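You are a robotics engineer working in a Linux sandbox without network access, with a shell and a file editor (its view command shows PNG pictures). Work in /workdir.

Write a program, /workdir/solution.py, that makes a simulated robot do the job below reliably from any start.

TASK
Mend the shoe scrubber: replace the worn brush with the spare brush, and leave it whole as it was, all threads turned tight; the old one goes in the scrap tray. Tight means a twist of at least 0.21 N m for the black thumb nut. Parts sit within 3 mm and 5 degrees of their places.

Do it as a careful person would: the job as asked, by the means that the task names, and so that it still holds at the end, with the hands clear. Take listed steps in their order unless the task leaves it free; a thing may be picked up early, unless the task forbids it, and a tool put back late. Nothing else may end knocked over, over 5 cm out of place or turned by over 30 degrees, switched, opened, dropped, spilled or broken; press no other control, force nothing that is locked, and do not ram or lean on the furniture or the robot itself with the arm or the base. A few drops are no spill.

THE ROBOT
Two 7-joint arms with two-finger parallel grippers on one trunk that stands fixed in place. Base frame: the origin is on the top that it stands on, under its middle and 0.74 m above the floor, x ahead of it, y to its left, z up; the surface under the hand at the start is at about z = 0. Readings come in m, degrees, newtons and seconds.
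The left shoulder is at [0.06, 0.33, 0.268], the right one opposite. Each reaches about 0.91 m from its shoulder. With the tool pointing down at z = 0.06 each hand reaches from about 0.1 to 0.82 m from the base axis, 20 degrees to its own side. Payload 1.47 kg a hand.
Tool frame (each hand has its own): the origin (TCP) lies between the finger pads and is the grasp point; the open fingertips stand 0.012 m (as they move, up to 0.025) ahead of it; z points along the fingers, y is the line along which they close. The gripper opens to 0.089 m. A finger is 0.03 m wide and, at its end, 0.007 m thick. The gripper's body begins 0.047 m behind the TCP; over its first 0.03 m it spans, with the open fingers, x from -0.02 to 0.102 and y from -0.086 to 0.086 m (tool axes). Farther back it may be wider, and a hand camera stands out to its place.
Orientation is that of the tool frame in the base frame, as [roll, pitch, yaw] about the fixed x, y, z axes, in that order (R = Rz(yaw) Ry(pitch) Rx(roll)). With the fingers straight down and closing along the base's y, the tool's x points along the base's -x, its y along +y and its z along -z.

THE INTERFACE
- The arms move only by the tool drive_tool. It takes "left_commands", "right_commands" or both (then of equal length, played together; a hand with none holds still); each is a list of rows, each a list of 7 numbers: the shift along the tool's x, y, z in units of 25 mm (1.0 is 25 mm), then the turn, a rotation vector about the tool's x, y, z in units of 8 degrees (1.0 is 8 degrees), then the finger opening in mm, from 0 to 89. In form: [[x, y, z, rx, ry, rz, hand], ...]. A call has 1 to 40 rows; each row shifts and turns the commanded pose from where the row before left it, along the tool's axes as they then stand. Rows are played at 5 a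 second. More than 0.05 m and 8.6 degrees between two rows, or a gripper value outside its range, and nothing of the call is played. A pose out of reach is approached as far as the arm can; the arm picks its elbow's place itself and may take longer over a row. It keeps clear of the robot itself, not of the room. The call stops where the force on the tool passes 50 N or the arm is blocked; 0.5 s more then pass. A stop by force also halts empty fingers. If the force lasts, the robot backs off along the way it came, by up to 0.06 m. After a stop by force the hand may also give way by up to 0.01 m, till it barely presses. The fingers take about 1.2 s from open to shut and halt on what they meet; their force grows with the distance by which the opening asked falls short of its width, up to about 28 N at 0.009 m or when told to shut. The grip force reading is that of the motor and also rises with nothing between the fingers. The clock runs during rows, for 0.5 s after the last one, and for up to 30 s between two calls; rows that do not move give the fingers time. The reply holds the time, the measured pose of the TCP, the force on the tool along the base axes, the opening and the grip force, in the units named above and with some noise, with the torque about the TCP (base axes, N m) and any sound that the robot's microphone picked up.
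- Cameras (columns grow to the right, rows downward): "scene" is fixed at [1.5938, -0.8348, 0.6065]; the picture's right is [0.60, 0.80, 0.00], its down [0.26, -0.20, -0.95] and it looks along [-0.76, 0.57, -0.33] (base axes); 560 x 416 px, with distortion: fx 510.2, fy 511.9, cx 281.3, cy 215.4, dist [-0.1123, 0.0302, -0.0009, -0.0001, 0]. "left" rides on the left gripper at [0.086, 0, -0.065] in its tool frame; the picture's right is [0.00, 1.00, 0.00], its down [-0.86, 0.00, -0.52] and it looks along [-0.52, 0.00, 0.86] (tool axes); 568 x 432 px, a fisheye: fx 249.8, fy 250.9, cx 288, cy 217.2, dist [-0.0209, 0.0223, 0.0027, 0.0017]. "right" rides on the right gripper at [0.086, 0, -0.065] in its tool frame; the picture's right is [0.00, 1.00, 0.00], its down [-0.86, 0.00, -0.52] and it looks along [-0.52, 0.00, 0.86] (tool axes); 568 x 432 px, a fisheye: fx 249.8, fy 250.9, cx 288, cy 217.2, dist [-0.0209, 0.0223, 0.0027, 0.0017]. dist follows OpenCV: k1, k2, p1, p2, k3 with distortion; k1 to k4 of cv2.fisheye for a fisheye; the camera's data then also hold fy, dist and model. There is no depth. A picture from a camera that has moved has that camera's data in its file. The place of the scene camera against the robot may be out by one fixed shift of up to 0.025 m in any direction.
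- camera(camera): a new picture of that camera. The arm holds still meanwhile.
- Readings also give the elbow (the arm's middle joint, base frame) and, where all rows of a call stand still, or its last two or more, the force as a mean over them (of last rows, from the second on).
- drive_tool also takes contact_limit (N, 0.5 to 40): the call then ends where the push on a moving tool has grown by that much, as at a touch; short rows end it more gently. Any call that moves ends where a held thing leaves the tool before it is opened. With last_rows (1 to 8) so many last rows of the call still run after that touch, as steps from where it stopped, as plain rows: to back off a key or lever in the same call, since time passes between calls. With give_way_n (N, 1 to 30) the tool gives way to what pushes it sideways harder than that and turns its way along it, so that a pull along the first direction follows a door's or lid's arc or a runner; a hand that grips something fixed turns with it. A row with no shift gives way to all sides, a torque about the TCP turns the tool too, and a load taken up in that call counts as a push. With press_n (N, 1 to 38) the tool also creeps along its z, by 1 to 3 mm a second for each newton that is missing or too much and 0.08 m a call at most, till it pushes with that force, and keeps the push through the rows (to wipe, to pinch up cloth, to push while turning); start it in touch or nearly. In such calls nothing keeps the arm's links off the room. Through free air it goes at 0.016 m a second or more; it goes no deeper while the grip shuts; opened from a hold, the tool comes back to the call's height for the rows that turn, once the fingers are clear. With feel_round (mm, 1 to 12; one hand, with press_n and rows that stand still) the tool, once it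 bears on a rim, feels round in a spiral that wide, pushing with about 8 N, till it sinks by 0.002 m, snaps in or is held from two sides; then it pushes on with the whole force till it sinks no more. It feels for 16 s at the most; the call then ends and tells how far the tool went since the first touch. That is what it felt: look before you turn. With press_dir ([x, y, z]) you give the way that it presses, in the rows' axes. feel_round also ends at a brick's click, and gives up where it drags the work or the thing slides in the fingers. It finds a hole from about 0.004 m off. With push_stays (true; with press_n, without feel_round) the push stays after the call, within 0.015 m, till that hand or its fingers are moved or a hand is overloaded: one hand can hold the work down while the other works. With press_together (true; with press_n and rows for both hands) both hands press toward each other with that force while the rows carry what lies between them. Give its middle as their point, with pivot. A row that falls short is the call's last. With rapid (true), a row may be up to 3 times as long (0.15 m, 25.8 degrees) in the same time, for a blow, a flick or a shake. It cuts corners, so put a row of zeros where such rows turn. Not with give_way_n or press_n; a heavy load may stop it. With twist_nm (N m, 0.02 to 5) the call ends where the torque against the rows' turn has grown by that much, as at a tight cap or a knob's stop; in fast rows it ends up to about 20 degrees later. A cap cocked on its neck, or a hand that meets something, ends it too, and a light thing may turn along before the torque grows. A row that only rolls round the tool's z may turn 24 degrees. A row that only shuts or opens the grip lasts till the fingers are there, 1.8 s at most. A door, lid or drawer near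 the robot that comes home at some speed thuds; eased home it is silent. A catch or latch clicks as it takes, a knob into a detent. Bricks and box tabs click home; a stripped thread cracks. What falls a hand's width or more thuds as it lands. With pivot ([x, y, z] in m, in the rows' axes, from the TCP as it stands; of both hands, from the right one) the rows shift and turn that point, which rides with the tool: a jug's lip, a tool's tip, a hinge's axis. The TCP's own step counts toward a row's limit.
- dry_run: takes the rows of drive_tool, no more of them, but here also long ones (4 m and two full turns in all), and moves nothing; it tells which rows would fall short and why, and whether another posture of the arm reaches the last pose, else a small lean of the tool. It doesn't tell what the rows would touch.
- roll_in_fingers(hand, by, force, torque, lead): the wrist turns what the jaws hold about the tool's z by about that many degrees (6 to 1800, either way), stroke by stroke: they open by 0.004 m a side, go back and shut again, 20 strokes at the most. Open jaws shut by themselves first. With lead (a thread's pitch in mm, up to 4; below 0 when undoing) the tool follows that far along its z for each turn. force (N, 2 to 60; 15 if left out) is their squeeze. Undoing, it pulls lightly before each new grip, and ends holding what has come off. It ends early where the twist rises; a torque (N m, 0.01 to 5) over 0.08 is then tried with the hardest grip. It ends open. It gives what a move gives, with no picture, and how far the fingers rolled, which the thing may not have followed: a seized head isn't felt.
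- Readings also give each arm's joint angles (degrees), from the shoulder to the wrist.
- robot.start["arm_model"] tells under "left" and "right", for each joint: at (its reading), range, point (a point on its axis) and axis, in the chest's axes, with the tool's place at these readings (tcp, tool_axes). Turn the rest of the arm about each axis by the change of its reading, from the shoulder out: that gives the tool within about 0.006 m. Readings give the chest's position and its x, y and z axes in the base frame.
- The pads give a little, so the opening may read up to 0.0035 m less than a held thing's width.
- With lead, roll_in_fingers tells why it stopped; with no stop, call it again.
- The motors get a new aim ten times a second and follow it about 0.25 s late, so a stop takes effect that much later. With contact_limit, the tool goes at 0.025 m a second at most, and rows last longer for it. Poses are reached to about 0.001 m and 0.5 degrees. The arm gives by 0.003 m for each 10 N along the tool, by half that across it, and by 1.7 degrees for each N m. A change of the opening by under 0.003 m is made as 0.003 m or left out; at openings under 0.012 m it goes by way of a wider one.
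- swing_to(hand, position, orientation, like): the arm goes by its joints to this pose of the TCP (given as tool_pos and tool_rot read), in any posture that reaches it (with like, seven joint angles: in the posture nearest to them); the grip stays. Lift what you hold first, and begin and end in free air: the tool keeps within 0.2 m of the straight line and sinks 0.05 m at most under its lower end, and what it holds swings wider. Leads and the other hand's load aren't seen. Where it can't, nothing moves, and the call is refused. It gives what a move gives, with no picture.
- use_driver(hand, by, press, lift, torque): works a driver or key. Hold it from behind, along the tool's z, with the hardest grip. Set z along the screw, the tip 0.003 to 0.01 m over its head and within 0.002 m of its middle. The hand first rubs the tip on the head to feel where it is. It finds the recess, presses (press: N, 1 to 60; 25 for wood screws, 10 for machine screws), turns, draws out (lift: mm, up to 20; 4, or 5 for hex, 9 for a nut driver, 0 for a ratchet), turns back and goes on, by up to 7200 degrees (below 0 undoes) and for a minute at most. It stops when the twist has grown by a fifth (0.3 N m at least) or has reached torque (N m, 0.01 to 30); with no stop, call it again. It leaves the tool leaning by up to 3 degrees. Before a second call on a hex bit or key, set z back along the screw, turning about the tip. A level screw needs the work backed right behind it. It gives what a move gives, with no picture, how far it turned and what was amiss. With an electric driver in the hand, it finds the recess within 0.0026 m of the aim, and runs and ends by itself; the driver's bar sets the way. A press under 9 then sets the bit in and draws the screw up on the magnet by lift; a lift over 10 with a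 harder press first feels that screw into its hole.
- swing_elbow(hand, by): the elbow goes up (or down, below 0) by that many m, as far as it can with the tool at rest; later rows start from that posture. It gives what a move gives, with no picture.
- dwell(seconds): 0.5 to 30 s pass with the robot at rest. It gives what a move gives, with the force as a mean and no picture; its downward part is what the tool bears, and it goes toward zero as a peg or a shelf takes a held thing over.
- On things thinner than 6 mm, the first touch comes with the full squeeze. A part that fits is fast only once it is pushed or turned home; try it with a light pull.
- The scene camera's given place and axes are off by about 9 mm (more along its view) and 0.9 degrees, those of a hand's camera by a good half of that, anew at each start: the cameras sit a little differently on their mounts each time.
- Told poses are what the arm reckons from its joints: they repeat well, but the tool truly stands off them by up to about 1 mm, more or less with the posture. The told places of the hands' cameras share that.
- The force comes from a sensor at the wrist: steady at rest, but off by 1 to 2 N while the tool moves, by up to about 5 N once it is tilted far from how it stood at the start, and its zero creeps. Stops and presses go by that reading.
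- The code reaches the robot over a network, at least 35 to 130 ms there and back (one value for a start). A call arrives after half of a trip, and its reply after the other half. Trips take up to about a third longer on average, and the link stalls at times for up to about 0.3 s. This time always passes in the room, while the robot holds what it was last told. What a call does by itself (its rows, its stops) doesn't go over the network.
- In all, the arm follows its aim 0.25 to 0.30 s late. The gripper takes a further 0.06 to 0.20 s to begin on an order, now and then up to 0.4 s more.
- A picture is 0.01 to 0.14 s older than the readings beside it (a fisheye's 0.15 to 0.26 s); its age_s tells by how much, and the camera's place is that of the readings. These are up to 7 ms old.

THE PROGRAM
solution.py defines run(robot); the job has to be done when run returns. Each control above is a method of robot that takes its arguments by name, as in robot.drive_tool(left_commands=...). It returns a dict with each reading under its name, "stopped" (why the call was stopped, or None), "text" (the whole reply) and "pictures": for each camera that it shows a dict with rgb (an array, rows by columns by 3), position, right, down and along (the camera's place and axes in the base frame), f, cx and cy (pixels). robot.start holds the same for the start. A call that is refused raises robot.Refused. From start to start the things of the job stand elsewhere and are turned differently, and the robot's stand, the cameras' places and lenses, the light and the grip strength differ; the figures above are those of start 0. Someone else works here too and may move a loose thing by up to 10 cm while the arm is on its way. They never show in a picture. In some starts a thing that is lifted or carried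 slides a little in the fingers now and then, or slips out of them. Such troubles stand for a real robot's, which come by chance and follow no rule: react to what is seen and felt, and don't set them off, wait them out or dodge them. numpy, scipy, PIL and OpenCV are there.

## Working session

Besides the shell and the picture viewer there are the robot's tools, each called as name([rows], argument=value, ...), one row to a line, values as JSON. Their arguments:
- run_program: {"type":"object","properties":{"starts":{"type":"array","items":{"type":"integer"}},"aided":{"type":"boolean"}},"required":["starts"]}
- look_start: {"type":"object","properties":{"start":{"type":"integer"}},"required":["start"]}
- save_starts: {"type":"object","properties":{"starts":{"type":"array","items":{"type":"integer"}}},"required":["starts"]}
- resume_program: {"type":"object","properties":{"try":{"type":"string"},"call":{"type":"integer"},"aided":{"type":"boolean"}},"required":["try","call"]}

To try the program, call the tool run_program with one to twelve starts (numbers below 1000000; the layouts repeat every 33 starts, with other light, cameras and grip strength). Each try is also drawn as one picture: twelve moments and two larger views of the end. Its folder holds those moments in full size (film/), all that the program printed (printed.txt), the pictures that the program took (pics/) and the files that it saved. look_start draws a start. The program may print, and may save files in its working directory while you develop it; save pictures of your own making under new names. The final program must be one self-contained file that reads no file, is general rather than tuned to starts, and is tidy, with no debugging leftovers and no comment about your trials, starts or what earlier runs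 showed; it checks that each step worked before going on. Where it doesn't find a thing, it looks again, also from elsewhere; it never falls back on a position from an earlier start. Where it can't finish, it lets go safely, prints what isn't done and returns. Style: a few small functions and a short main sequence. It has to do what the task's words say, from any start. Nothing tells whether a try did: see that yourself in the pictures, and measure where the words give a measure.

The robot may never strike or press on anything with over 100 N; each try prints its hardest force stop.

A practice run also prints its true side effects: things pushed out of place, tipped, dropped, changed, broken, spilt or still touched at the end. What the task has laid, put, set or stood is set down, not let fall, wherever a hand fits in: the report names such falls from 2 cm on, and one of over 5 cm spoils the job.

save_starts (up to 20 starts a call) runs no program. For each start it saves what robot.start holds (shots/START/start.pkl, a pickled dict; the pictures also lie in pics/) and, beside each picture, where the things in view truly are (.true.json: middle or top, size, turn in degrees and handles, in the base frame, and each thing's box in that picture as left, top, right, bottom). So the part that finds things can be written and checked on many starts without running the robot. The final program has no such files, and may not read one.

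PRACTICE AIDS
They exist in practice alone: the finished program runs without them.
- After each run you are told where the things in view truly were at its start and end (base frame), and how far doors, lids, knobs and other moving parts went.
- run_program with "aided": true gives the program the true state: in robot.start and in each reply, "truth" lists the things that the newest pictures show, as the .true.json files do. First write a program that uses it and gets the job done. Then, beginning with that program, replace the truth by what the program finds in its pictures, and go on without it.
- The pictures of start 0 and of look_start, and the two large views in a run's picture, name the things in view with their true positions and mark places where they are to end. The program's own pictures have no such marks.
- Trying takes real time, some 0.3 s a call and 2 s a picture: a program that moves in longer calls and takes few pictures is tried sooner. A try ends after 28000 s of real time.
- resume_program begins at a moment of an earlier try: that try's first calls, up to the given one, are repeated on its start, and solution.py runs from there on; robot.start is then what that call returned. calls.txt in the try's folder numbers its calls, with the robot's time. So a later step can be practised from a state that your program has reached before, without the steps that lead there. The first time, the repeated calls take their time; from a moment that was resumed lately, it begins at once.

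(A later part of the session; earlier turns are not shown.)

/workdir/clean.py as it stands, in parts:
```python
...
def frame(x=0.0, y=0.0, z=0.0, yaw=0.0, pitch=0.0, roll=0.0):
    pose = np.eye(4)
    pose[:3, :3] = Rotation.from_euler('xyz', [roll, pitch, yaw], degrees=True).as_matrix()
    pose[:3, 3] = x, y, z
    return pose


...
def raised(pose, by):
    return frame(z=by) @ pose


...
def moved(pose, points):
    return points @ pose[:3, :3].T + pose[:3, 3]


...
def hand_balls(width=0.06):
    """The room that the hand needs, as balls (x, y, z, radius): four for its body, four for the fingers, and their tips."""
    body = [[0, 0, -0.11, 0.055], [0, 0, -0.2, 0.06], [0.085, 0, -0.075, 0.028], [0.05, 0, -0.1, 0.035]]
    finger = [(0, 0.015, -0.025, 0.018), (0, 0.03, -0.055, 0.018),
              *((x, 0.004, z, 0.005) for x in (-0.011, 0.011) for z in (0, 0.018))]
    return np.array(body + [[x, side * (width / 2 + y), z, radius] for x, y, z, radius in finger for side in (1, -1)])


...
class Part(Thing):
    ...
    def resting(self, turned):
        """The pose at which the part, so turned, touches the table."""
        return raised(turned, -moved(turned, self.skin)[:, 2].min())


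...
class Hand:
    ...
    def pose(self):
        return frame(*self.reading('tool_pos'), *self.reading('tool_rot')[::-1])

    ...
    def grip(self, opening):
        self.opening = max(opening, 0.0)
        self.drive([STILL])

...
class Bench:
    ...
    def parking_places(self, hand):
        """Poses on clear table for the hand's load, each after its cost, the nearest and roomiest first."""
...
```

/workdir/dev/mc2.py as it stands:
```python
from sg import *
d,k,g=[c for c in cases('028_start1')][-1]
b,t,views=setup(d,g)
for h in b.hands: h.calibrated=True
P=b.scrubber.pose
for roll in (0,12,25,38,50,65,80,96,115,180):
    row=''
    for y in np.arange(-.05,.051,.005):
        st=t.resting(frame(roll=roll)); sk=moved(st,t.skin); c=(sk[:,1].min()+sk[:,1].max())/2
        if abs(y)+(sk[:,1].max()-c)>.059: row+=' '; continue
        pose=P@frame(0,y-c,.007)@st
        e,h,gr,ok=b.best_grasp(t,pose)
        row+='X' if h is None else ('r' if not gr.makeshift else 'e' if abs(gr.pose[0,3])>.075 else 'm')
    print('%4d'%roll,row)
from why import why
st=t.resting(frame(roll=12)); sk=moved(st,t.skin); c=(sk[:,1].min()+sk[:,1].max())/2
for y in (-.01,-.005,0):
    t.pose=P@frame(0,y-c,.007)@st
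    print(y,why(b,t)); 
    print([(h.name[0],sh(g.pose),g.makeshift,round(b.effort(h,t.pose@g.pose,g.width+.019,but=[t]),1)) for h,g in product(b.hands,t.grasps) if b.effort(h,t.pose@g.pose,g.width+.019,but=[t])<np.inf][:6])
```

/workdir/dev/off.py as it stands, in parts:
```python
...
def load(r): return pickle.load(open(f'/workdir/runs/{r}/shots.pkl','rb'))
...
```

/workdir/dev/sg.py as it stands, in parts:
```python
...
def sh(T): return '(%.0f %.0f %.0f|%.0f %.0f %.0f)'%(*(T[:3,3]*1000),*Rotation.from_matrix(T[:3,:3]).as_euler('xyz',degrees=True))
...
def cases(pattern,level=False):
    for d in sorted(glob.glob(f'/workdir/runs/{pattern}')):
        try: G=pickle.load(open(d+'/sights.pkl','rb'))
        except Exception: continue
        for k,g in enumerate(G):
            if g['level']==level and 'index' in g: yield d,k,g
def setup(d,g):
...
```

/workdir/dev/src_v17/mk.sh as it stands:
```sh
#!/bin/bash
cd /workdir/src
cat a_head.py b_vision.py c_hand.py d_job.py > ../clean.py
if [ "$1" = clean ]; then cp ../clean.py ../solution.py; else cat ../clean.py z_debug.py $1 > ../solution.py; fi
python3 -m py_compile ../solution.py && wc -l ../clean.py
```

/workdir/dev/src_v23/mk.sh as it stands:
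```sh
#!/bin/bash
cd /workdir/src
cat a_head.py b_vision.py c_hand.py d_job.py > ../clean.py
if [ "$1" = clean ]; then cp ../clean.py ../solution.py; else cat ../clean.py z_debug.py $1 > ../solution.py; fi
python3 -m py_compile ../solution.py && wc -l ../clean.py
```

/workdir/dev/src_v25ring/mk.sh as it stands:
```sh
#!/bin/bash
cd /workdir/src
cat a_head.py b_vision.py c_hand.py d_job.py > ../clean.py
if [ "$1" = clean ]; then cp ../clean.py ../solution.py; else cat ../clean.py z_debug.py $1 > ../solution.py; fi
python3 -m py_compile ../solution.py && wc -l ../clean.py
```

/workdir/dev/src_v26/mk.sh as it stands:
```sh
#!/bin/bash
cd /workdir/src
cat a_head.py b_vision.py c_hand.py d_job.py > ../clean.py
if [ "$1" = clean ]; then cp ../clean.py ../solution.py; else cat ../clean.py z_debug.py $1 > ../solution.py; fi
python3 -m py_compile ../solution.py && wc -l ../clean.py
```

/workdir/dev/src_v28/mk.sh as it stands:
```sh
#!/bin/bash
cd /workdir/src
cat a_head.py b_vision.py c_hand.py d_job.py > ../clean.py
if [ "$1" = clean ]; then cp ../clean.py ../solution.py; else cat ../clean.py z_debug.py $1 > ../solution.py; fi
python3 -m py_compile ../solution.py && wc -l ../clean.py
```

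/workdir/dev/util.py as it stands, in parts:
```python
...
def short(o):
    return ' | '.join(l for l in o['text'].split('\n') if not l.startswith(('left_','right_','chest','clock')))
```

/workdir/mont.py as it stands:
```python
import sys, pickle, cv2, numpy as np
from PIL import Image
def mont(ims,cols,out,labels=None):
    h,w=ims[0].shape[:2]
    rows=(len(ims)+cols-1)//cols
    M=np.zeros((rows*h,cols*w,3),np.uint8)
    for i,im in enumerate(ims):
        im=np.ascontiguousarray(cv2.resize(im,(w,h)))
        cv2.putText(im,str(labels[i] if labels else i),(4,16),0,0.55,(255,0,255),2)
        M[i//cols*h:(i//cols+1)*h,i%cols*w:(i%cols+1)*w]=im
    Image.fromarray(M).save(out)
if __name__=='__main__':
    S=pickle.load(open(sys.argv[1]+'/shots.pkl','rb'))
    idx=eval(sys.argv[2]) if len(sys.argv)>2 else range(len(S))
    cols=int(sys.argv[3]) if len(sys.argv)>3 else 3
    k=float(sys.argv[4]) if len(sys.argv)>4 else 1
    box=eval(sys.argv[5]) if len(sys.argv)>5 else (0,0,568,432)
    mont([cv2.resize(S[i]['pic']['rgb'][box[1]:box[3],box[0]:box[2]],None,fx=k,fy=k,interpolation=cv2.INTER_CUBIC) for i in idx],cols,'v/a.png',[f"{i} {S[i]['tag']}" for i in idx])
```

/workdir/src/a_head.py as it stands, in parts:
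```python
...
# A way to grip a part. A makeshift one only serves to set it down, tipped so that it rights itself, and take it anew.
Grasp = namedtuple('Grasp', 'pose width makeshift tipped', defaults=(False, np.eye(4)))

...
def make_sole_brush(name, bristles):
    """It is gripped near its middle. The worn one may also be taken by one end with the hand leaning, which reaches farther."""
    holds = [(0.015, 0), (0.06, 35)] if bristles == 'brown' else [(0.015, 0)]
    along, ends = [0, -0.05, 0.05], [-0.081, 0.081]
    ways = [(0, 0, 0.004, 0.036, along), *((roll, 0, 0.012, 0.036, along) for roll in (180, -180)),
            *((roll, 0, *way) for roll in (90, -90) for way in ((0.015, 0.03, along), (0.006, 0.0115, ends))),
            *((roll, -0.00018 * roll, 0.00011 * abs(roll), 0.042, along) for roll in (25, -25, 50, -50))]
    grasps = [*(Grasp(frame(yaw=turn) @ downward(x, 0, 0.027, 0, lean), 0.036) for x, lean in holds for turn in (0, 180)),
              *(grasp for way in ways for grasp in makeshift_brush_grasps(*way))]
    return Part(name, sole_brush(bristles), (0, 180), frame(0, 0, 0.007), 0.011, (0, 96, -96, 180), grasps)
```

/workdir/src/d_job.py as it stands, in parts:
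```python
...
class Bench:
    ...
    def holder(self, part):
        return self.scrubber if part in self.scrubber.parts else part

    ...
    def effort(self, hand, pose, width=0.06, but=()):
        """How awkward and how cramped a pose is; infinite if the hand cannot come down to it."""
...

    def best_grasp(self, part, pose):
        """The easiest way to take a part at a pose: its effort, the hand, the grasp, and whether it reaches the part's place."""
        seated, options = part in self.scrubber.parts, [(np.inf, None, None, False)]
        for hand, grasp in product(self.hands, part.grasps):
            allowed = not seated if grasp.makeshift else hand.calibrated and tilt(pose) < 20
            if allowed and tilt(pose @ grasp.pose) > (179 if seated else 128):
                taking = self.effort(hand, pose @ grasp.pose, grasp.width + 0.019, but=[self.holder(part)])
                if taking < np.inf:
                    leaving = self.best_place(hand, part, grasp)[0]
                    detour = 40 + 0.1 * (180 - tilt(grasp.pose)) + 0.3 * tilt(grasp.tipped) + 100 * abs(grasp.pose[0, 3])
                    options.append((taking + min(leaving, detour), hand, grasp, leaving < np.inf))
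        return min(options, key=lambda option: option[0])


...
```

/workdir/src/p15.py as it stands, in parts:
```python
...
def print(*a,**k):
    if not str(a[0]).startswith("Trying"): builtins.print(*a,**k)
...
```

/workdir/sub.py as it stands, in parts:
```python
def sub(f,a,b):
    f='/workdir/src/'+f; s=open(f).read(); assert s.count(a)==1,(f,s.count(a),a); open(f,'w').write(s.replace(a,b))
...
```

```bash
cd /workdir; for s in 5 16; do echo == $s; n=$(grep -n "^DROP" runs/029_start$s/log.txt | tail -1 | cut -d: -f1); tail -n +$n runs/029_start$s/log.txt | grep -E "DROP|sight spare|grasp|!!|creep<take|grip<take" | sed -E -e 's/ q \[[^]]*\]//' -e 's/stopped in row.*/TOUCH/' -e 's/<bring|<take_off|<persist//g' | head -22 | cut -c1-150; done
```

```text
== 5
DROP spare (212.2 -16.8 139.8|176.0 0.0 116.9) on scrubber at (-0.4 -26.1 0.0|0.0 0.0 63.2)
   sight spare brush True (204.7 -2.0 7.3|-1.6 -0.1 -67.7) [([0.206, -0.001, 0.023], -68.0, 0)]
   grasp spare brush left (-15.0 0.0 27.0|180.0 0.0 -0.0) regular
  #302 t639 l creep<take n11 [201.0, 12.3, 60.3] [178.7, -0.2, -67.1] F [-1.5, 1.2, 2.0] Tz 0.01 w 0.0553 TOUCH
  #304 t641 l grip<take n1 [200.7, 12.3, 62.4] [178.8, -0.2, -67.1] F [-0.9, 1.0, 0.6] Tz 0.02 w 0.0553 
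!! take Mishap('the fingers did not get round the spare brush')
   sight spare brush True (206.0 -1.5 7.0|0.1 -0.4 -67.5) [([0.206, -0.001, 0.023], -68.0, 0)]
   grasp spare brush right (-15.0 0.0 27.0|180.0 0.0 -0.0) regular
  #320 t671 r creep<take n11 [198.5, 12.2, 61.0] [179.9, -0.4, -67.8] F [-0.4, -0.7, 1.0] Tz 0.0 w 0.0553 TOUCH
  #322 t673 r grip<take n1 [198.4, 12.1, 62.9] [-179.9, -0.4, -67.9] F [-0.1, -0.2, -0.2] Tz 0.0 w 0.0547 
!! take Mishap('the fingers did not get round the spare brush')
   sight spare brush True (204.7 -1.9 7.3|-0.9 -0.3 -67.8) [([0.206, -0.001, 0.023], -68.0, 0)]
   grasp spare brush right (15.0 0.0 27.0|180.0 0.0 180.0) regular
  #336 t694 r creep<take n11 [210.3, -15.4, 60.2] [-178.9, 0.4, 112.7] F [-0.6, -0.4, 1.5] Tz -0.01 w 0.0553 TOUCH
  #338 t696 r grip<take n1 [211.1, -15.2, 62.6] [-179.1, 0.4, 112.6] F [-0.2, -0.5, -0.5] Tz -0.01 w 0.0547 
!! take Mishap('the fingers did not get round the spare brush')
   sight spare brush True (204.3 -1.8 7.7|-1.5 -0.2 -67.6) [([0.206, -0.001, 0.023], -68.0, 0)]
   grasp spare brush right (-38.5 0.0 28.9|180.0 -30.0 180.0) tipped (0.0 0.0 0.0|0.0 0.0 0.0)
  #352 t718 r creep<take n10 [191.5, 35.3, 64.3] [-178.0, -29.7, 111.4] F [-0.1, -0.7, 0.5] Tz -0.02 w 0.0553 TOUCH
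  #354 t720 r grip<take n1 [190.5, 35.0, 66.5] [-178.1, -29.7, 111.5] F [-0.2, -0.5, -0.1] Tz -0.04 w 0.0547 
!! take Mishap('the fingers did not get round the spare brush')
   sight spare brush True (204.6 -2.1 6.9|-1.4 -0.1 -67.6) [([0.206, -0.001, 0.023], -68.0, 0)]
== 16
DROP spare (247.3 103.5 130.0|-175.2 0.1 -107.9) on scrubber at (-2.8 -23.4 0.0|0.0 0.0 -72.2)
   sight spare brush True (248.4 87.6 7.2|-0.6 0.1 69.7) [([0.249, 0.087, 0.023], 70.0, 0)]
   grasp spare brush left (-15.0 0.0 27.0|180.0 0.0 -0.0) regular
  #494 t967 l creep<take n11 [243.6, 73.5, 60.4] [179.0, -0.2, 69.4] F [-1.4, 0.8, 2.0] Tz -0.01 w 0.0547 TOUCH
  #496 t969 l grip<take n1 [243.5, 73.5, 61.4] [179.5, -0.1, 69.4] F [-0.6, 0.4, 0.5] Tz -0.02 w 0.0547 
!! take Mishap('the fingers did not get round the spare brush')
   sight spare brush True (248.4 87.8 7.2|-0.0 -0.1 69.8) [([0.249, 0.087, 0.023], 70.0, 0)]
   grasp spare brush right (-15.0 0.0 27.0|180.0 0.0 -0.0) regular
  #512 t998 r creep<take n10 [244.7, 71.8, 61.0] [179.7, -0.4, 70.7] F [-0.7, -0.3, 0.7] Tz -0.01 w 0.0547 TOUCH
  #514 t1000 r grip<take n1 [244.6, 71.7, 62.8] [179.7, -0.5, 70.7] F [-0.1, -0.2, -0.7] Tz 0.0 w 0.0547 
!! take Mishap('the fingers did not get round the spare brush')
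   sight spare brush True (248.6 86.8 7.8|1.4 -0.2 70.5) [([0.249, 0.087, 0.023], 70.0, 0)]
   grasp spare brush left (15.0 0.0 27.0|180.0 0.0 180.0) regular
  #530 t1030 l creep<take n10 [255.0, 101.8, 61.4] [178.6, 0.1, -110.5] F [-0.8, 1.2, 2.7] Tz -0.02 w 0.0551 TOUCH
  #532 t1032 l grip<take n1 [255.2, 101.6, 63.6] [178.5, 0.1, -110.4] F [-0.3, 0.4, 0.5] Tz -0.02 w 0.0547 
!! take Mishap('the fingers did not get round the spare brush')
   sight spare brush True (248.4 87.9 6.9|-0.6 0.2 69.7) [([0.249, 0.087, 0.023], 70.0, 0)]
   grasp spare brush left (-38.5 0.0 28.9|180.0 -30.0 180.0) tipped (0.0 0.0 0.0|0.0 0.0 0.0)
  #546 t1055 l creep<take n10 [236.0, 50.7, 65.2] [-179.5, -30.2, -110.5] F [-0.7, 1.7, 1.6] Tz 0.01 w 0.0547 TOUCH
  #548 t1057 l grip<take n1 [235.2, 50.8, 67.2] [-179.6, -30.2, -110.4] F [0.2, 1.2, 0.2] Tz -0.01 w 0.0547 
!! take Mishap('the fingers did not get round the spare brush')
   sight spare brush True (248.3 87.8 6.9|-0.1 0.1 69.7) [([0.249, 0.087, 0.023], 70.0, 0)]
```

```bash
cd /workdir; for s in 1 12; do echo == $s; n=$(grep -n "^DROP" runs/029_start$s/log.txt | tail -1 | cut -d: -f1); tail -n +$n runs/029_start$s/log.txt | grep -E "DROP|sight spare|grasp|creep<take|grip<take" | sed -E -e 's/ q \[[^]]*\]//' -e 's/stopped in row.*/TOUCH/' -e 's/<bring|<take_off|<persist//g' -e 's/ F \[[^]]*\] Tz [-0-9.]*//' | head -13 | cut -c1-130; done; grep -n "0.019" src/[a-d]_*.py | cut -c1-170
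```

```text
== 1
DROP spare (334.4 136.7 128.0|174.4 0.1 86.8) on scrubber at (19.5 -22.8 0.0|0.0 0.0 -87.0)
   sight spare brush True (339.8 151.2 15.1|-1.4 -5.1 82.2) [([0.339, 0.151, 0.03], -98.0, 5)]
   grasp spare brush left (-15.0 0.0 27.0|180.0 0.0 -0.0) regular
  #425 t825 l creep<take n10 [336.8, 135.9, 52.4] [178.6, -4.8, 82.3] w 0.0544 TOUCH
  #427 t826 l grip<take n1 [336.6, 135.9, 54.3] [178.6, -4.8, 82.3] w 0.0544 
   sight spare brush True (339.8 152.7 14.8|0.2 -4.7 82.1) [([0.339, 0.151, 0.03], -98.0, 5)]
   grasp spare brush right (-15.0 0.0 27.0|180.0 0.0 -0.0) regular
  #444 t862 r creep<take n10 [338.0, 134.2, 60.5] [180.0, -4.6, 82.5] w 0.0547 TOUCH
  #446 t864 r grip<take n1 [337.6, 134.6, 62.1] [-179.9, -4.6, 82.5] w 0.0547 
   sight spare brush True (339.4 151.3 15.2|0.4 -5.2 82.3) [([0.339, 0.151, 0.03], -98.0, 5)]
   grasp spare brush left (15.0 0.0 27.0|180.0 0.0 180.0) regular
  #462 t895 l creep<take n11 [341.4, 165.5, 53.5] [179.4, 5.2, -98.3] w 0.0547 TOUCH
  #464 t897 l grip<take n1 [341.2, 165.4, 55.4] [179.8, 5.5, -98.1] w 0.0544 
== 12
DROP spare (205.5 138.2 148.7|173.3 0.3 -87.3) on scrubber at (-25.3 5.9 0.0|0.0 0.0 87.2)
   sight spare brush True (218.1 111.8 15.3|0.9 4.5 -86.5) [([0.219, 0.111, 0.03], -87.0, 5)]
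   grasp spare brush left (-15.0 0.0 27.0|180.0 0.0 -0.0) regular
  #377 t789 l creep<take n11 [217.2, 125.2, 52.6] [-178.8, 4.6, -86.4] w 0.0551 TOUCH
  #379 t791 l grip<take n1 [217.4, 124.8, 54.6] [-179.0, 4.5, -86.5] w 0.0548 
   sight spare brush True (218.2 111.6 15.1|0.9 4.6 -86.5) [([0.219, 0.111, 0.03], -87.0, 5)]
   grasp spare brush right (-15.0 0.0 27.0|180.0 0.0 -0.0) regular
  #395 t824 r creep<take n10 [217.6, 126.9, 52.8] [-179.0, 4.2, -86.9] w 0.0551 TOUCH
  #397 t825 r grip<take n1 [217.5, 127.0, 54.7] [-179.1, 4.2, -86.8] w 0.0551 
   sight spare brush True (218.2 111.8 15.2|1.5 4.7 -86.5) [([0.219, 0.111, 0.03], -87.0, 5)]
   grasp spare brush left (15.0 0.0 27.0|180.0 0.0 180.0) regular
  #412 t858 l creep<take n10 [218.2, 94.8, 51.6] [178.6, -4.3, 93.9] w 0.0551 TOUCH
  #414 t860 l grip<take n1 [217.1, 94.2, 54.0] [178.8, -4.3, 93.8] w 0.0548 
src/a_head.py:198:NUT = [disc('black', 0, 0, 0.0159, (0.0066, 0.0192)), disc('brass', 0, 0, 0.0086, (0, 0.0066))]
src/d_job.py:260:                taking = self.effort(hand, pose @ grasp.pose, grasp.width + 0.019, but=[self.holder(part)])
src/d_job.py:285:    hand.opening = grasp.width + 0.019
src/d_job.py:313:        hand.grip(grasp.width + 0.019)
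src/d_job.py:411:        hand.grip(NUT_WIDTH + 0.019)
```

```bash
cd /workdir/src; PYTHONPATH=.. python3 - <<'E'
from sub import *
sub('a_head.py',"""Grasp = namedtuple('Grasp', 'pose width makeshift tipped', defaults=(False, np.eye(4)))""",
"""Grasp = namedtuple('Grasp', 'pose width makeshift tipped opening', defaults=(False, np.eye(4), None))""")
sub('a_head.py',"""    ways = [(0, 0, 0.004, 0.036, along), *((roll, 0, 0.012, 0.036, along) for roll in (180, -180)),
""","""    ways = [(0, 0, 0.004, 0.036, along), (0, 0, 0.019, 0.032, [0]), *((roll, 0, 0.012, 0.036, along) for roll in (180, -180)),
""")
sub('d_job.py',"""                taking = self.effort(hand, pose @ grasp.pose, grasp.width + 0.019, but=[self.holder(part)])
                if taking < np.inf:
""","""                taking, opening = self.way_in(hand, part, pose @ grasp.pose, grasp.width)
                if taking < np.inf:
""")
sub('d_job.py',"""hand, grasp, leaving < np.inf))""","""hand, grasp._replace(opening=opening), leaving < np.inf))""")
sub('d_job.py',"""    def best_grasp(self, part, pose):""","""    def way_in(self, hand, part, tool, width):
        \"\"\"The effort of getting the fingers round a part, and their opening, which is narrow only where room is short.\"\"\"
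        return min((self.effort(hand, tool, width + slack, but=[self.holder(part)]) + care, width + slack)
                   for slack, care in ((0.019, 0), (0.007, 20)))

    def best_grasp(self, part, pose):""")
sub('d_job.py',"hand.opening = grasp.width + 0.019","hand.opening = grasp.opening")
sub('d_job.py',"hand.grip(grasp.width + 0.019)","hand.grip(grasp.opening)")
E
cd ../dev; sed -i "s/row+='X' if h is None else (/row+='X' if h is None else str(min(9,int(e\/30))) if len(sys.argv)>1 else 'n' if gr.opening-gr.width<.01 else (/" mc2.py; python3 mc2.py | head -10;  python3 mc2.py 1 | head -10
```

```text
   0   mmnnnrrrrrrrnnnmm  
  12    mmnnrrrrrrrrnnm   
  25    mnnnmmmmmmmmmmm   
  38    mmnnmmmmmmmnmmm   
  50    mmmnmmmmmmmnmmm   
  65    mmmmmmmmmmmnnmm   
  80   mmmmmmmmmmmmmeeee  
  96   emmmmmmmmmmmmeeee  
 115    emmmmmmmmmmmmmm   
 180   mmmnmmmmmmmmmnmmm  
   0   33310000000001333  
  12    332100000000022   
  25    442221111111111   
  38    333211111112111   
  50    222211111112333   
  65    222222222122333   
  80   22222222222222222  
  96   22222222222222222  
 115    222222222222222   
 180   55543333333334555  
```

```bash
cd /workdir/src; ./mk.sh p15.py
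```

```text
1331 ../clean.py
```

run_program(starts=[1,12,5,16], aided=true)

```text
start 1: the program ran to its end; ended at 1039 s after 527 calls; force stops 0; side effects: ss new was dropped, not set down; picture: runs/030_start1/film.png
truly, at the start (base frame, m): shoe scrubber base middle [0.313, 0.134, 0.048], turned -93.0 degrees; spare brush middle [0.363, 0.414, 0.028], turned 81.0 degrees; yellow sole brush middle [0.239, 0.138, 0.023], turned -93.0 degrees; yellow sole brush middle [0.387, 0.13, 0.023], turned -93.0 degrees; green side brush middle [0.318, 0.223, 0.052], turned 87.0 degrees; green side brush middle [0.308, 0.045, 0.052], turned -93.0 degrees; black thumb nut middle [0.319, 0.242, 0.093], turned -93.0 degrees; black thumb nut middle [0.307, 0.026, 0.093], turned -93.0 degrees; worn brush middle [0.313, 0.134, 0.023], turned -93.0 degrees; scrap top [0.398, -0.16, 0.004], turned -121.0 degrees; shoe scrubber leaflet middle [0.59, 0.214, 0.133], turned -98.0 degrees; scrap tray middle [0.398, -0.16, 0.018], turned -121.0 degrees; brush rest middle [0.381, 0.495, 0.008], turned -84.0 degrees
truly, at the end (base frame, m): shoe scrubber base middle [0.313, 0.134, 0.048], turned -93.0 degrees; spare brush middle [0.314, 0.135, 0.023], turned 87.0 degrees; yellow sole brush middle [0.239, 0.138, 0.023], turned -93.0 degrees; yellow sole brush middle [0.388, 0.13, 0.023], turned -93.0 degrees; green side brush middle [0.238, 0.506, 0.031], turned 165.0 degrees; green side brush middle [0.555, 0.538, 0.031], turned -105.0 degrees; black thumb nut middle [0.439, 0.33, 0.011], turned -24.0 degrees; black thumb nut middle [0.29, -0.06, 0.011], turned -11.0 degrees; worn brush middle [0.398, -0.161, 0.02], turned -121.0 degrees;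 scrap top [0.398, -0.16, 0.004], turned -121.0 degrees
OK spare 0 100 s
OK spare 1 90 s
OK spare 2 121 s
OK spare 3 77 s
OK spare 4 118 s
OK spare 5 79 s

start 12: the program ran to its end; ended at 1009 s after 499 calls; force stops 0; side effects: ss new was dropped, not set down; picture: runs/030_start12/film.png
truly, at the start (base frame, m): shoe scrubber base middle [0.199, 0.098, 0.048], turned -87.0 degrees; spare brush middle [0.371, 0.507, 0.027], turned 95.0 degrees; yellow sole brush middle [0.125, 0.094, 0.023], turned -87.0 degrees; yellow sole brush middle [0.273, 0.101, 0.023], turned -87.0 degrees; green side brush middle [0.195, 0.186, 0.052], turned 93.0 degrees; green side brush middle [0.203, 0.009, 0.052], turned -87.0 degrees; black thumb nut middle [0.194, 0.205, 0.093], turned -87.0 degrees; black thumb nut middle [0.204, -0.01, 0.093], turned -87.0 degrees; worn brush middle [0.199, 0.098, 0.023], turned -87.0 degrees; scrap top [0.369, -0.199, 0.004], turned -100.0 degrees; brush rest middle [0.393, 0.417, 0.008], turned -83.0 degrees; shoe scrubber leaflet middle [0.591, 0.151, 0.133], turned -87.0 degrees; scrap tray middle [0.369, -0.199, 0.018], turned -100.0 degrees
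truly, at the end (base frame, m): shoe scrubber base middle [0.199, 0.098, 0.048], turned -87.0 degrees; spare brush middle [0.199, 0.097, 0.023], turned 92.0 degrees; yellow sole brush middle [0.125, 0.094, 0.023], turned -87.0 degrees; yellow sole brush middle [0.273, 0.101, 0.023], turned -87.0 degrees; green side brush middle [0.511, 0.532, 0.031], turned 180.0 degrees; green side brush middle [0.262, 0.431, 0.031], turned 0.0 degrees; black thumb nut middle [0.37, 0.181, 0.011], turned -4.0 degrees; black thumb nut middle [0.381, 0.009, 0.011], turned -33.0 degrees; worn brush middle [0.387, -0.186, 0.02], turned -100.0 degrees; scrap top [0.369, -0.199, 0.004], turned -100.0 degrees
OK spare 0 126 s
OK spare 1 80 s
OK spare 2 97 s
OK spare 3 76 s
OK spare 4 79 s
OK spare 5 80 s

start 5: the program ran to its end; ended at 904 s after 475 calls; force stops 0; side effects: none; picture: runs/030_start5/film.png
truly, at the start (base frame, m): shoe scrubber base middle [0.232, 0.01, 0.048], turned -63.0 degrees; spare brush middle [0.403, 0.412, 0.029], turned 36.0 degrees; yellow sole brush middle [0.166, -0.023, 0.023], turned -63.0 degrees; yellow sole brush middle [0.298, 0.044, 0.023], turned -63.0 degrees; green side brush middle [0.192, 0.09, 0.052], turned 117.0 degrees; green side brush middle [0.272, -0.069, 0.052], turned -63.0 degrees; black thumb nut middle [0.183, 0.107, 0.093], turned -63.0 degrees; black thumb nut middle [0.281, -0.086, 0.094], turned -63.0 degrees; worn brush middle [0.232, 0.01, 0.023], turned -63.0 degrees; scrap top [0.442, -0.343, 0.004], turned -83.0 degrees; shoe scrubber leaflet middle [0.623, 0.036, 0.133], turned -93.0 degrees; scrap tray middle [0.442, -0.343, 0.018], turned -83.0 degrees; brush rest middle [0.381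, 0.338, 0.008], turned -86.0 degrees
truly, at the end (base frame, m): shoe scrubber base middle [0.232, 0.01, 0.048], turned -63.0 degrees; spare brush middle [0.245, 0.023, 0.029], turned -64.0 degrees; yellow sole brush middle [0.165, -0.024, 0.023], turned -63.0 degrees; yellow sole brush middle [0.298, 0.043, 0.023], turned -63.0 degrees; green side brush middle [0.564, 0.408, 0.031], turned 135.0 degrees; green side brush middle [0.61, -0.294, 0.031], turned -165.0 degrees; black thumb nut middle [0.37, 0.141, 0.011], turned 88.0 degrees; black thumb nut middle [0.38, -0.15, 0.011], turned 24.0 degrees; worn brush middle [0.443, -0.343, 0.02], turned 97.0 degrees; scrap top [0.442, -0.343, 0.004], turned -83.0 degrees
OK spare 0 107 s
OK spare 1 88 s
OK spare 2 78 s
FAILED spare 3 there is no room to put the spare brush down

start 16: the program ran to its end; ended at 1069 s after 561 calls; force stops 0; side effects: none; picture: runs/030_start16/film.png
truly, at the start (base frame, m): shoe scrubber base middle [0.224, 0.097, 0.048], turned -107.0 degrees; spare brush middle [0.374, 0.502, 0.025], turned -83.0 degrees; yellow sole brush middle [0.153, 0.119, 0.023], turned -107.0 degrees; yellow sole brush middle [0.294, 0.075, 0.023], turned -107.0 degrees; green side brush middle [0.25, 0.182, 0.052], turned 73.0 degrees; green side brush middle [0.197, 0.012, 0.052], turned -107.0 degrees; black thumb nut middle [0.256, 0.2, 0.093], turned -107.0 degrees; black thumb nut middle [0.191, -0.006, 0.094], turned -107.0 degrees; worn brush middle [0.224, 0.097, 0.023], turned -107.0 degrees; scrap top [0.412, -0.219, 0.004], turned -95.0 degrees; brush rest middle [0.307, 0.444, 0.008], turned -112.0 degrees; shoe scrubber leaflet middle [0.57, 0.144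, 0.133], turned -86.0 degrees; scrap tray middle [0.412, -0.219, 0.018], turned -95.0 degrees
truly, at the end (base frame, m): shoe scrubber base middle [0.224, 0.097, 0.048], turned -107.0 degrees; spare brush middle [0.19, 0.111, 0.03], turned -109.0 degrees; yellow sole brush middle [0.152, 0.12, 0.023], turned -107.0 degrees; yellow sole brush middle [0.295, 0.075, 0.023], turned -107.0 degrees; black thumb nut middle [0.36, 0.279, 0.011], turned 7.0 degrees; black thumb nut middle [0.389, -0.019, 0.011], turned -27.0 degrees; worn brush middle [0.427, -0.224, 0.02], turned -96.0 degrees; scrap top [0.412, -0.219, 0.004], turned -95.0 degrees; brush rest middle [0.312, 0.444, 0.008], turned -111.0 degrees
OK spare 0 90 s
OK spare 1 109 s
OK spare 2 85 s
OK spare 3 243 s
FAILED spare 4 there is no room to put the spare brush down
```

```bash
cd /workdir; for s in 5 16; do echo == $s; n=$(grep -n "^DROP" runs/030_start$s/log.txt | tail -1 | cut -d: -f1); tail -n +$n runs/030_start$s/log.txt | grep -E "DROP|sight spare|grasp|!!|creep<take|grip<take|>> |let_go" | sed -E -e 's/ q \[[^]]*\]//' -e 's/stopped in row.*/TOUCH/' -e 's/<bring|<take_off|<persist//g' -e 's/ F \[[^]]*\] Tz [-0-9.]*//' | head -22 | cut -c1-140; done; cat dev/t6.py | head -40
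```

```text
== 5
DROP spare (228.7 32.8 151.8|179.1 0.0 -62.8) on scrubber at (-8.3 8.4 0.0|0.0 0.0 62.7)
>> take_off ['spare brush']
>> take ['spare brush']
   sight spare brush True (238.8 21.7 13.0|-20.7 -0.3 -62.9) [([0.243, 0.025, 0.028], -63.0, 21)]
   grasp spare brush left (0.0 -0.0 42.0|180.0 0.0 -0.0) tipped (0.0 0.0 0.0|0.0 0.0 0.0)
  #389 t757 l creep<take n10 [256.0, 31.7, 66.9] [159.4, -0.2, -62.9] w 0.0511 TOUCH
  #391 t758 l grip<take n1 [256.7, 32.0, 68.8] [159.2, -0.3, -62.9] w 0.0511 
!! take Mishap('the fingers did not get round the spare brush')
>> take_off ['spare brush']
>> take ['spare brush']
   sight spare brush True (238.7 21.4 12.8|-20.2 -0.3 -63.0) [([0.243, 0.025, 0.028], -63.0, 21)]
   grasp spare brush right (-0.0 0.0 42.0|180.0 0.0 180.0) tipped (0.0 0.0 0.0|0.0 0.0 0.0)
  #407 t788 r creep<take n10 [254.8, 31.3, 66.5] [-159.7, 0.4, 117.1] w 0.0508 TOUCH
  #409 t789 r grip<take n1 [255.5, 31.6, 68.5] [-159.6, 0.3, 117.2] w 0.0508 
!! take Mishap('the fingers did not get round the spare brush')
>> take_off ['spare brush']
>> take ['spare brush']
   sight spare brush True (237.6 21.5 11.9|-19.5 0.1 -63.0) [([0.243, 0.025, 0.028], -63.0, 21)]
   grasp spare brush right (0.0 -0.0 42.0|180.0 0.0 -0.0) tipped (0.0 0.0 0.0|0.0 0.0 0.0)
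  #423 t810 r creep<take n11 [255.0, 29.6, 66.2] [160.5, 0.2, -63.6] w 0.0508 TOUCH
  #425 t812 r grip<take n1 [254.6, 30.6, 68.6] [160.4, 0.2, -63.6] w 0.0508 
!! take Mishap('the fingers did not get round the spare brush')
== 16
DROP spare (219.8 85.9 181.1|-175.2 0.1 72.9) on scrubber at (3.2 3.2 0.0|0.0 0.0 -72.8)
>> take_off ['spare brush']
>> take ['spare brush']
   sight spare brush True (204.5 106.1 23.3|-58.7 0.3 68.1) [([0.193, 0.11, 0.03], -111.0, 66)]
   grasp spare brush left (0.0 -23.0 15.0|-90.0 0.0 0.0) tipped (0.0 0.0 0.0|-35.0 0.0 0.0)
  #545 t1037 l creep<take n11 [204.0, 106.7, 51.0] [-148.4, 0.0, 68.0] w 0.0479 
  #546 t1039 l grip<take n1 [204.3, 106.6, 51.1] [-148.5, -0.1, 68.1] w 0.0334 
  #547 t1041 l creep<take n5 [204.0, 106.6, 70.3] [-148.4, 0.0, 68.0] w 0.0334 
>> park ['left']
!! park Trouble('there is no room to put the spare brush down')
>> withdraw []
>> set_down ['left', '']
!! set_down Mishap('the spare brush found no footing')
  #553 t1054 l let_go<withdraw<_run n4 [201.1, 108.6, 56.1] [-150.9, -0.5, 68.6] w 0.0395 
  #554 t1055 l creep<let_go<withdraw n4 [212.3, 103.9, 56.0] [-150.9, -0.5, 68.6] w 0.0395 
  #555 t1057 l let_go<withdraw<_run n6 [235.1, 96.0, 99.7] [-150.9, -0.4, 68.7] w 0.0395 
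  #556 t1059 l rise<let_go<withdraw n5 [234.9, 95.8, 189.8] [-151.0, -0.5, 68.6] w 0.0395 
import pickle,time,sys
exec(open('/workdir/clean.py').read())
TR=pickle.load(open('/workdir/dev/TR.pkl','rb'))
class RB: pass
def setup(st):
    r=RB(); r.start=pickle.load(open(f'/workdir/shots/{st}/start.pkl','rb')); b=Bench(r); T=TR[st]
    def P(n,z=0): c,y,_=T[n][0]; return frame(c[0],c[1],z,y)
    b.scrubber.pose=P('shoe scrubber base'); b.tray.pose=P('scrap'); b.leaflet.pose=P('shoe scrubber leaflet'); b.spare.pose=P('spare brush',0.008)
    b.bare=(b.grid[...,0]>0.08)&(b.grid[...,1]>-0.38)&(b.grid[...,1]<(0.42 if st in(0,8) else 0.7))&(b.grid[...,0]<0.75)
    if 'brush rest' in T: b.bare&=distance(moved(inv(P('brush rest')),b.grid),[box(None,.1,.035,(-1,1))])>0
    for h in b.hands: h.calibrated=apart(frame(*h.vantage(b.scrubber.pose, HOVER)), b.scrubber.pose) < 0.11
    return b
def hold(b,h,p,g):
    tool=b.pose_of(p)@g.pose
    h.readings=dict(h.readings); h.readings[h.name+'_tool_pos']=tool[:3,3]; h.readings[h.name+'_tool_rot']=Rotation.from_matrix(tool[:3,:3]).as_euler('xyz',degrees=True); h.readings[h.name+'_gripper_width']=g.width
    return tool
def set_down(b,h,pose): h.load.pose=pose
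Bench.locate=lambda *a:None
def parkit(b,h,p):
    try: park(b,h)
    except Trouble: return 'NOPARK'
    h.load=None
    return '>(%.2f,%.2f)%.0f'%(*p.pose[:2,3],b.best_grasp(p,p.pose)[0])
if __name__=='__main__':
  for st in eval(sys.argv[1]):
    b=setup(st); t0=time.time(); out=[]
    for p in b.nuts+b.side_brushes+[b.worn,b.spare]:
        _,h,g,ok=b.best_grasp(p,b.pose_of(p))
        if h is None: out.append('NONE'); continue
        tool=hold(b,h,p,g); s='%s%.1f%s'%(h.name[0],b.effort(h,tool,g.width+.019,but=[b.holder(p)]),'' if g.makeshift==False else '!')
        if p.threaded: s+=str(np.round(stroke_range(b,h)).astype(int)) if np.ptp(stroke_range(b,h))<280 else ''
        if p in b.scrubber.parts: b.scrubber.parts.remove(p)
        h.load,h.held,h.grasp=p,inv(g.pose),g
        s+=parkit(b,h,p) if p not in (b.worn,b.spare) or not ok else '>%.1f'%b.best_place(h,p,g)[0]
        h.load=None; out.append(s)
    b.scrubber.parts.append(b.spare); b.worn.pose=None
    for p in b.side_brushes+b.nuts:
        e,h,g,ok=b.best_grasp(p,p.pose); out.append('%.0f/%.0f'%(e,1000*b.gaps([p.pose@g.pose],hand_balls(g.width+.019),[p]).min())); b.scrubber.parts.append(p)
    print(st,'%.0fs'%(time.time()-t0),' '.join(out),flush=True)
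```

```bash
cd /workdir; n=$(grep -n "^DROP" runs/030_start5/log.txt | tail -1 | cut -d: -f1); tail -n +$n runs/030_start5/log.txt | grep -E "grasp|!!" | tail -5 | cut -c1-140; cd dev; cat > np1.py <<'E'
from sg import *
for run in sys.argv[1:]:
    d,k,g=[c for c in cases(run)][-1]
    b,t,views=setup(d,g); b.bare=pickle.load(open(d+'/bare.pkl','rb'))
    for h in b.hands: h.calibrated=True
    e,h,gr,ok=b.best_grasp(t,t.pose); print(run,e,h.name,sh(gr.pose),sh(gr.tipped),b.bare.sum())
    for h in b.hands:
        tool=raised(t.pose@gr.pose,.1); h.readings=dict(h.readings); h.readings[h.name+'_tool_pos']=tool[:3,3]; h.readings[h.name+'_tool_rot']=Rotation.from_matrix(tool[:3,:3]).as_euler('xyz',degrees=True); h.readings[h.name+'_gripper_width']=gr.width
        h.load,h.held,h.grasp=t,inv(gr.pose),gr
        L=b.parking_places(h); print(h.name,len(L),[(round(c),sh(p)) for c,p in L[:2]])
        tool=raised(frame(.4,.3)@t.resting(gr.tipped)@gr.pose,.004); B=hand_balls(gr.width+.012); print('low',(moved(tool,B[:,:3])[:,2]-B[:,3]).round(4))
        h.load=None
E
python3 np1.py 030_start16 030_start5
```

```text
!! take Mishap('the fingers did not get round the spare brush')
   grasp spare brush left (0.0 -0.0 42.0|180.0 0.0 -0.0) tipped (0.0 0.0 0.0|0.0 0.0 0.0)
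!! take Mishap('the fingers did not get round the spare brush')
   grasp spare brush right (50.0 -5.2 23.6|155.0 0.0 180.0) tipped (0.0 0.0 0.0|0.0 0.0 0.0)
!! park Trouble('there is no room to put the spare brush down')
030_start16 68.04731168156658 left (0 -23 15|-90 0 0) (0 0 0|-35 0 0) 6395
left 0 []
low [0.048  0.0946 0.0549 0.0623 0.0068 0.0657 0.0117 0.0952 0.0144 0.0554
 0.0041 0.0451 0.0144 0.0554 0.0041 0.0451]
right 34 [(16, '(220 -150 10|-35 0 15)'), (16, '(230 -160 10|-35 0 30)')]
low [0.048  0.0946 0.0549 0.0623 0.0068 0.0657 0.0117 0.0952 0.0144 0.0554
 0.0041 0.0451 0.0144 0.0554 0.0041 0.0451]
030_start5 61.96788327719924 left (0 -0 42|180 0 -0) (0 0 0|0 0 0) 7001
left 107 [(5, '(370 520 0|0 0 15)'), (6, '(300 490 0|0 0 15)')]
low [0.101 0.186 0.093 0.111 0.053 0.053 0.083 0.083 0.041 0.041 0.023 0.023
 0.041 0.041 0.023 0.023]
right 70 [(8, '(290 -260 0|0 0 105)'), (8, '(290 -260 0|0 0 -75)')]
low [0.101 0.186 0.093 0.111 0.053 0.053 0.083 0.083 0.041 0.041 0.023 0.023
 0.041 0.041 0.023 0.023]
```

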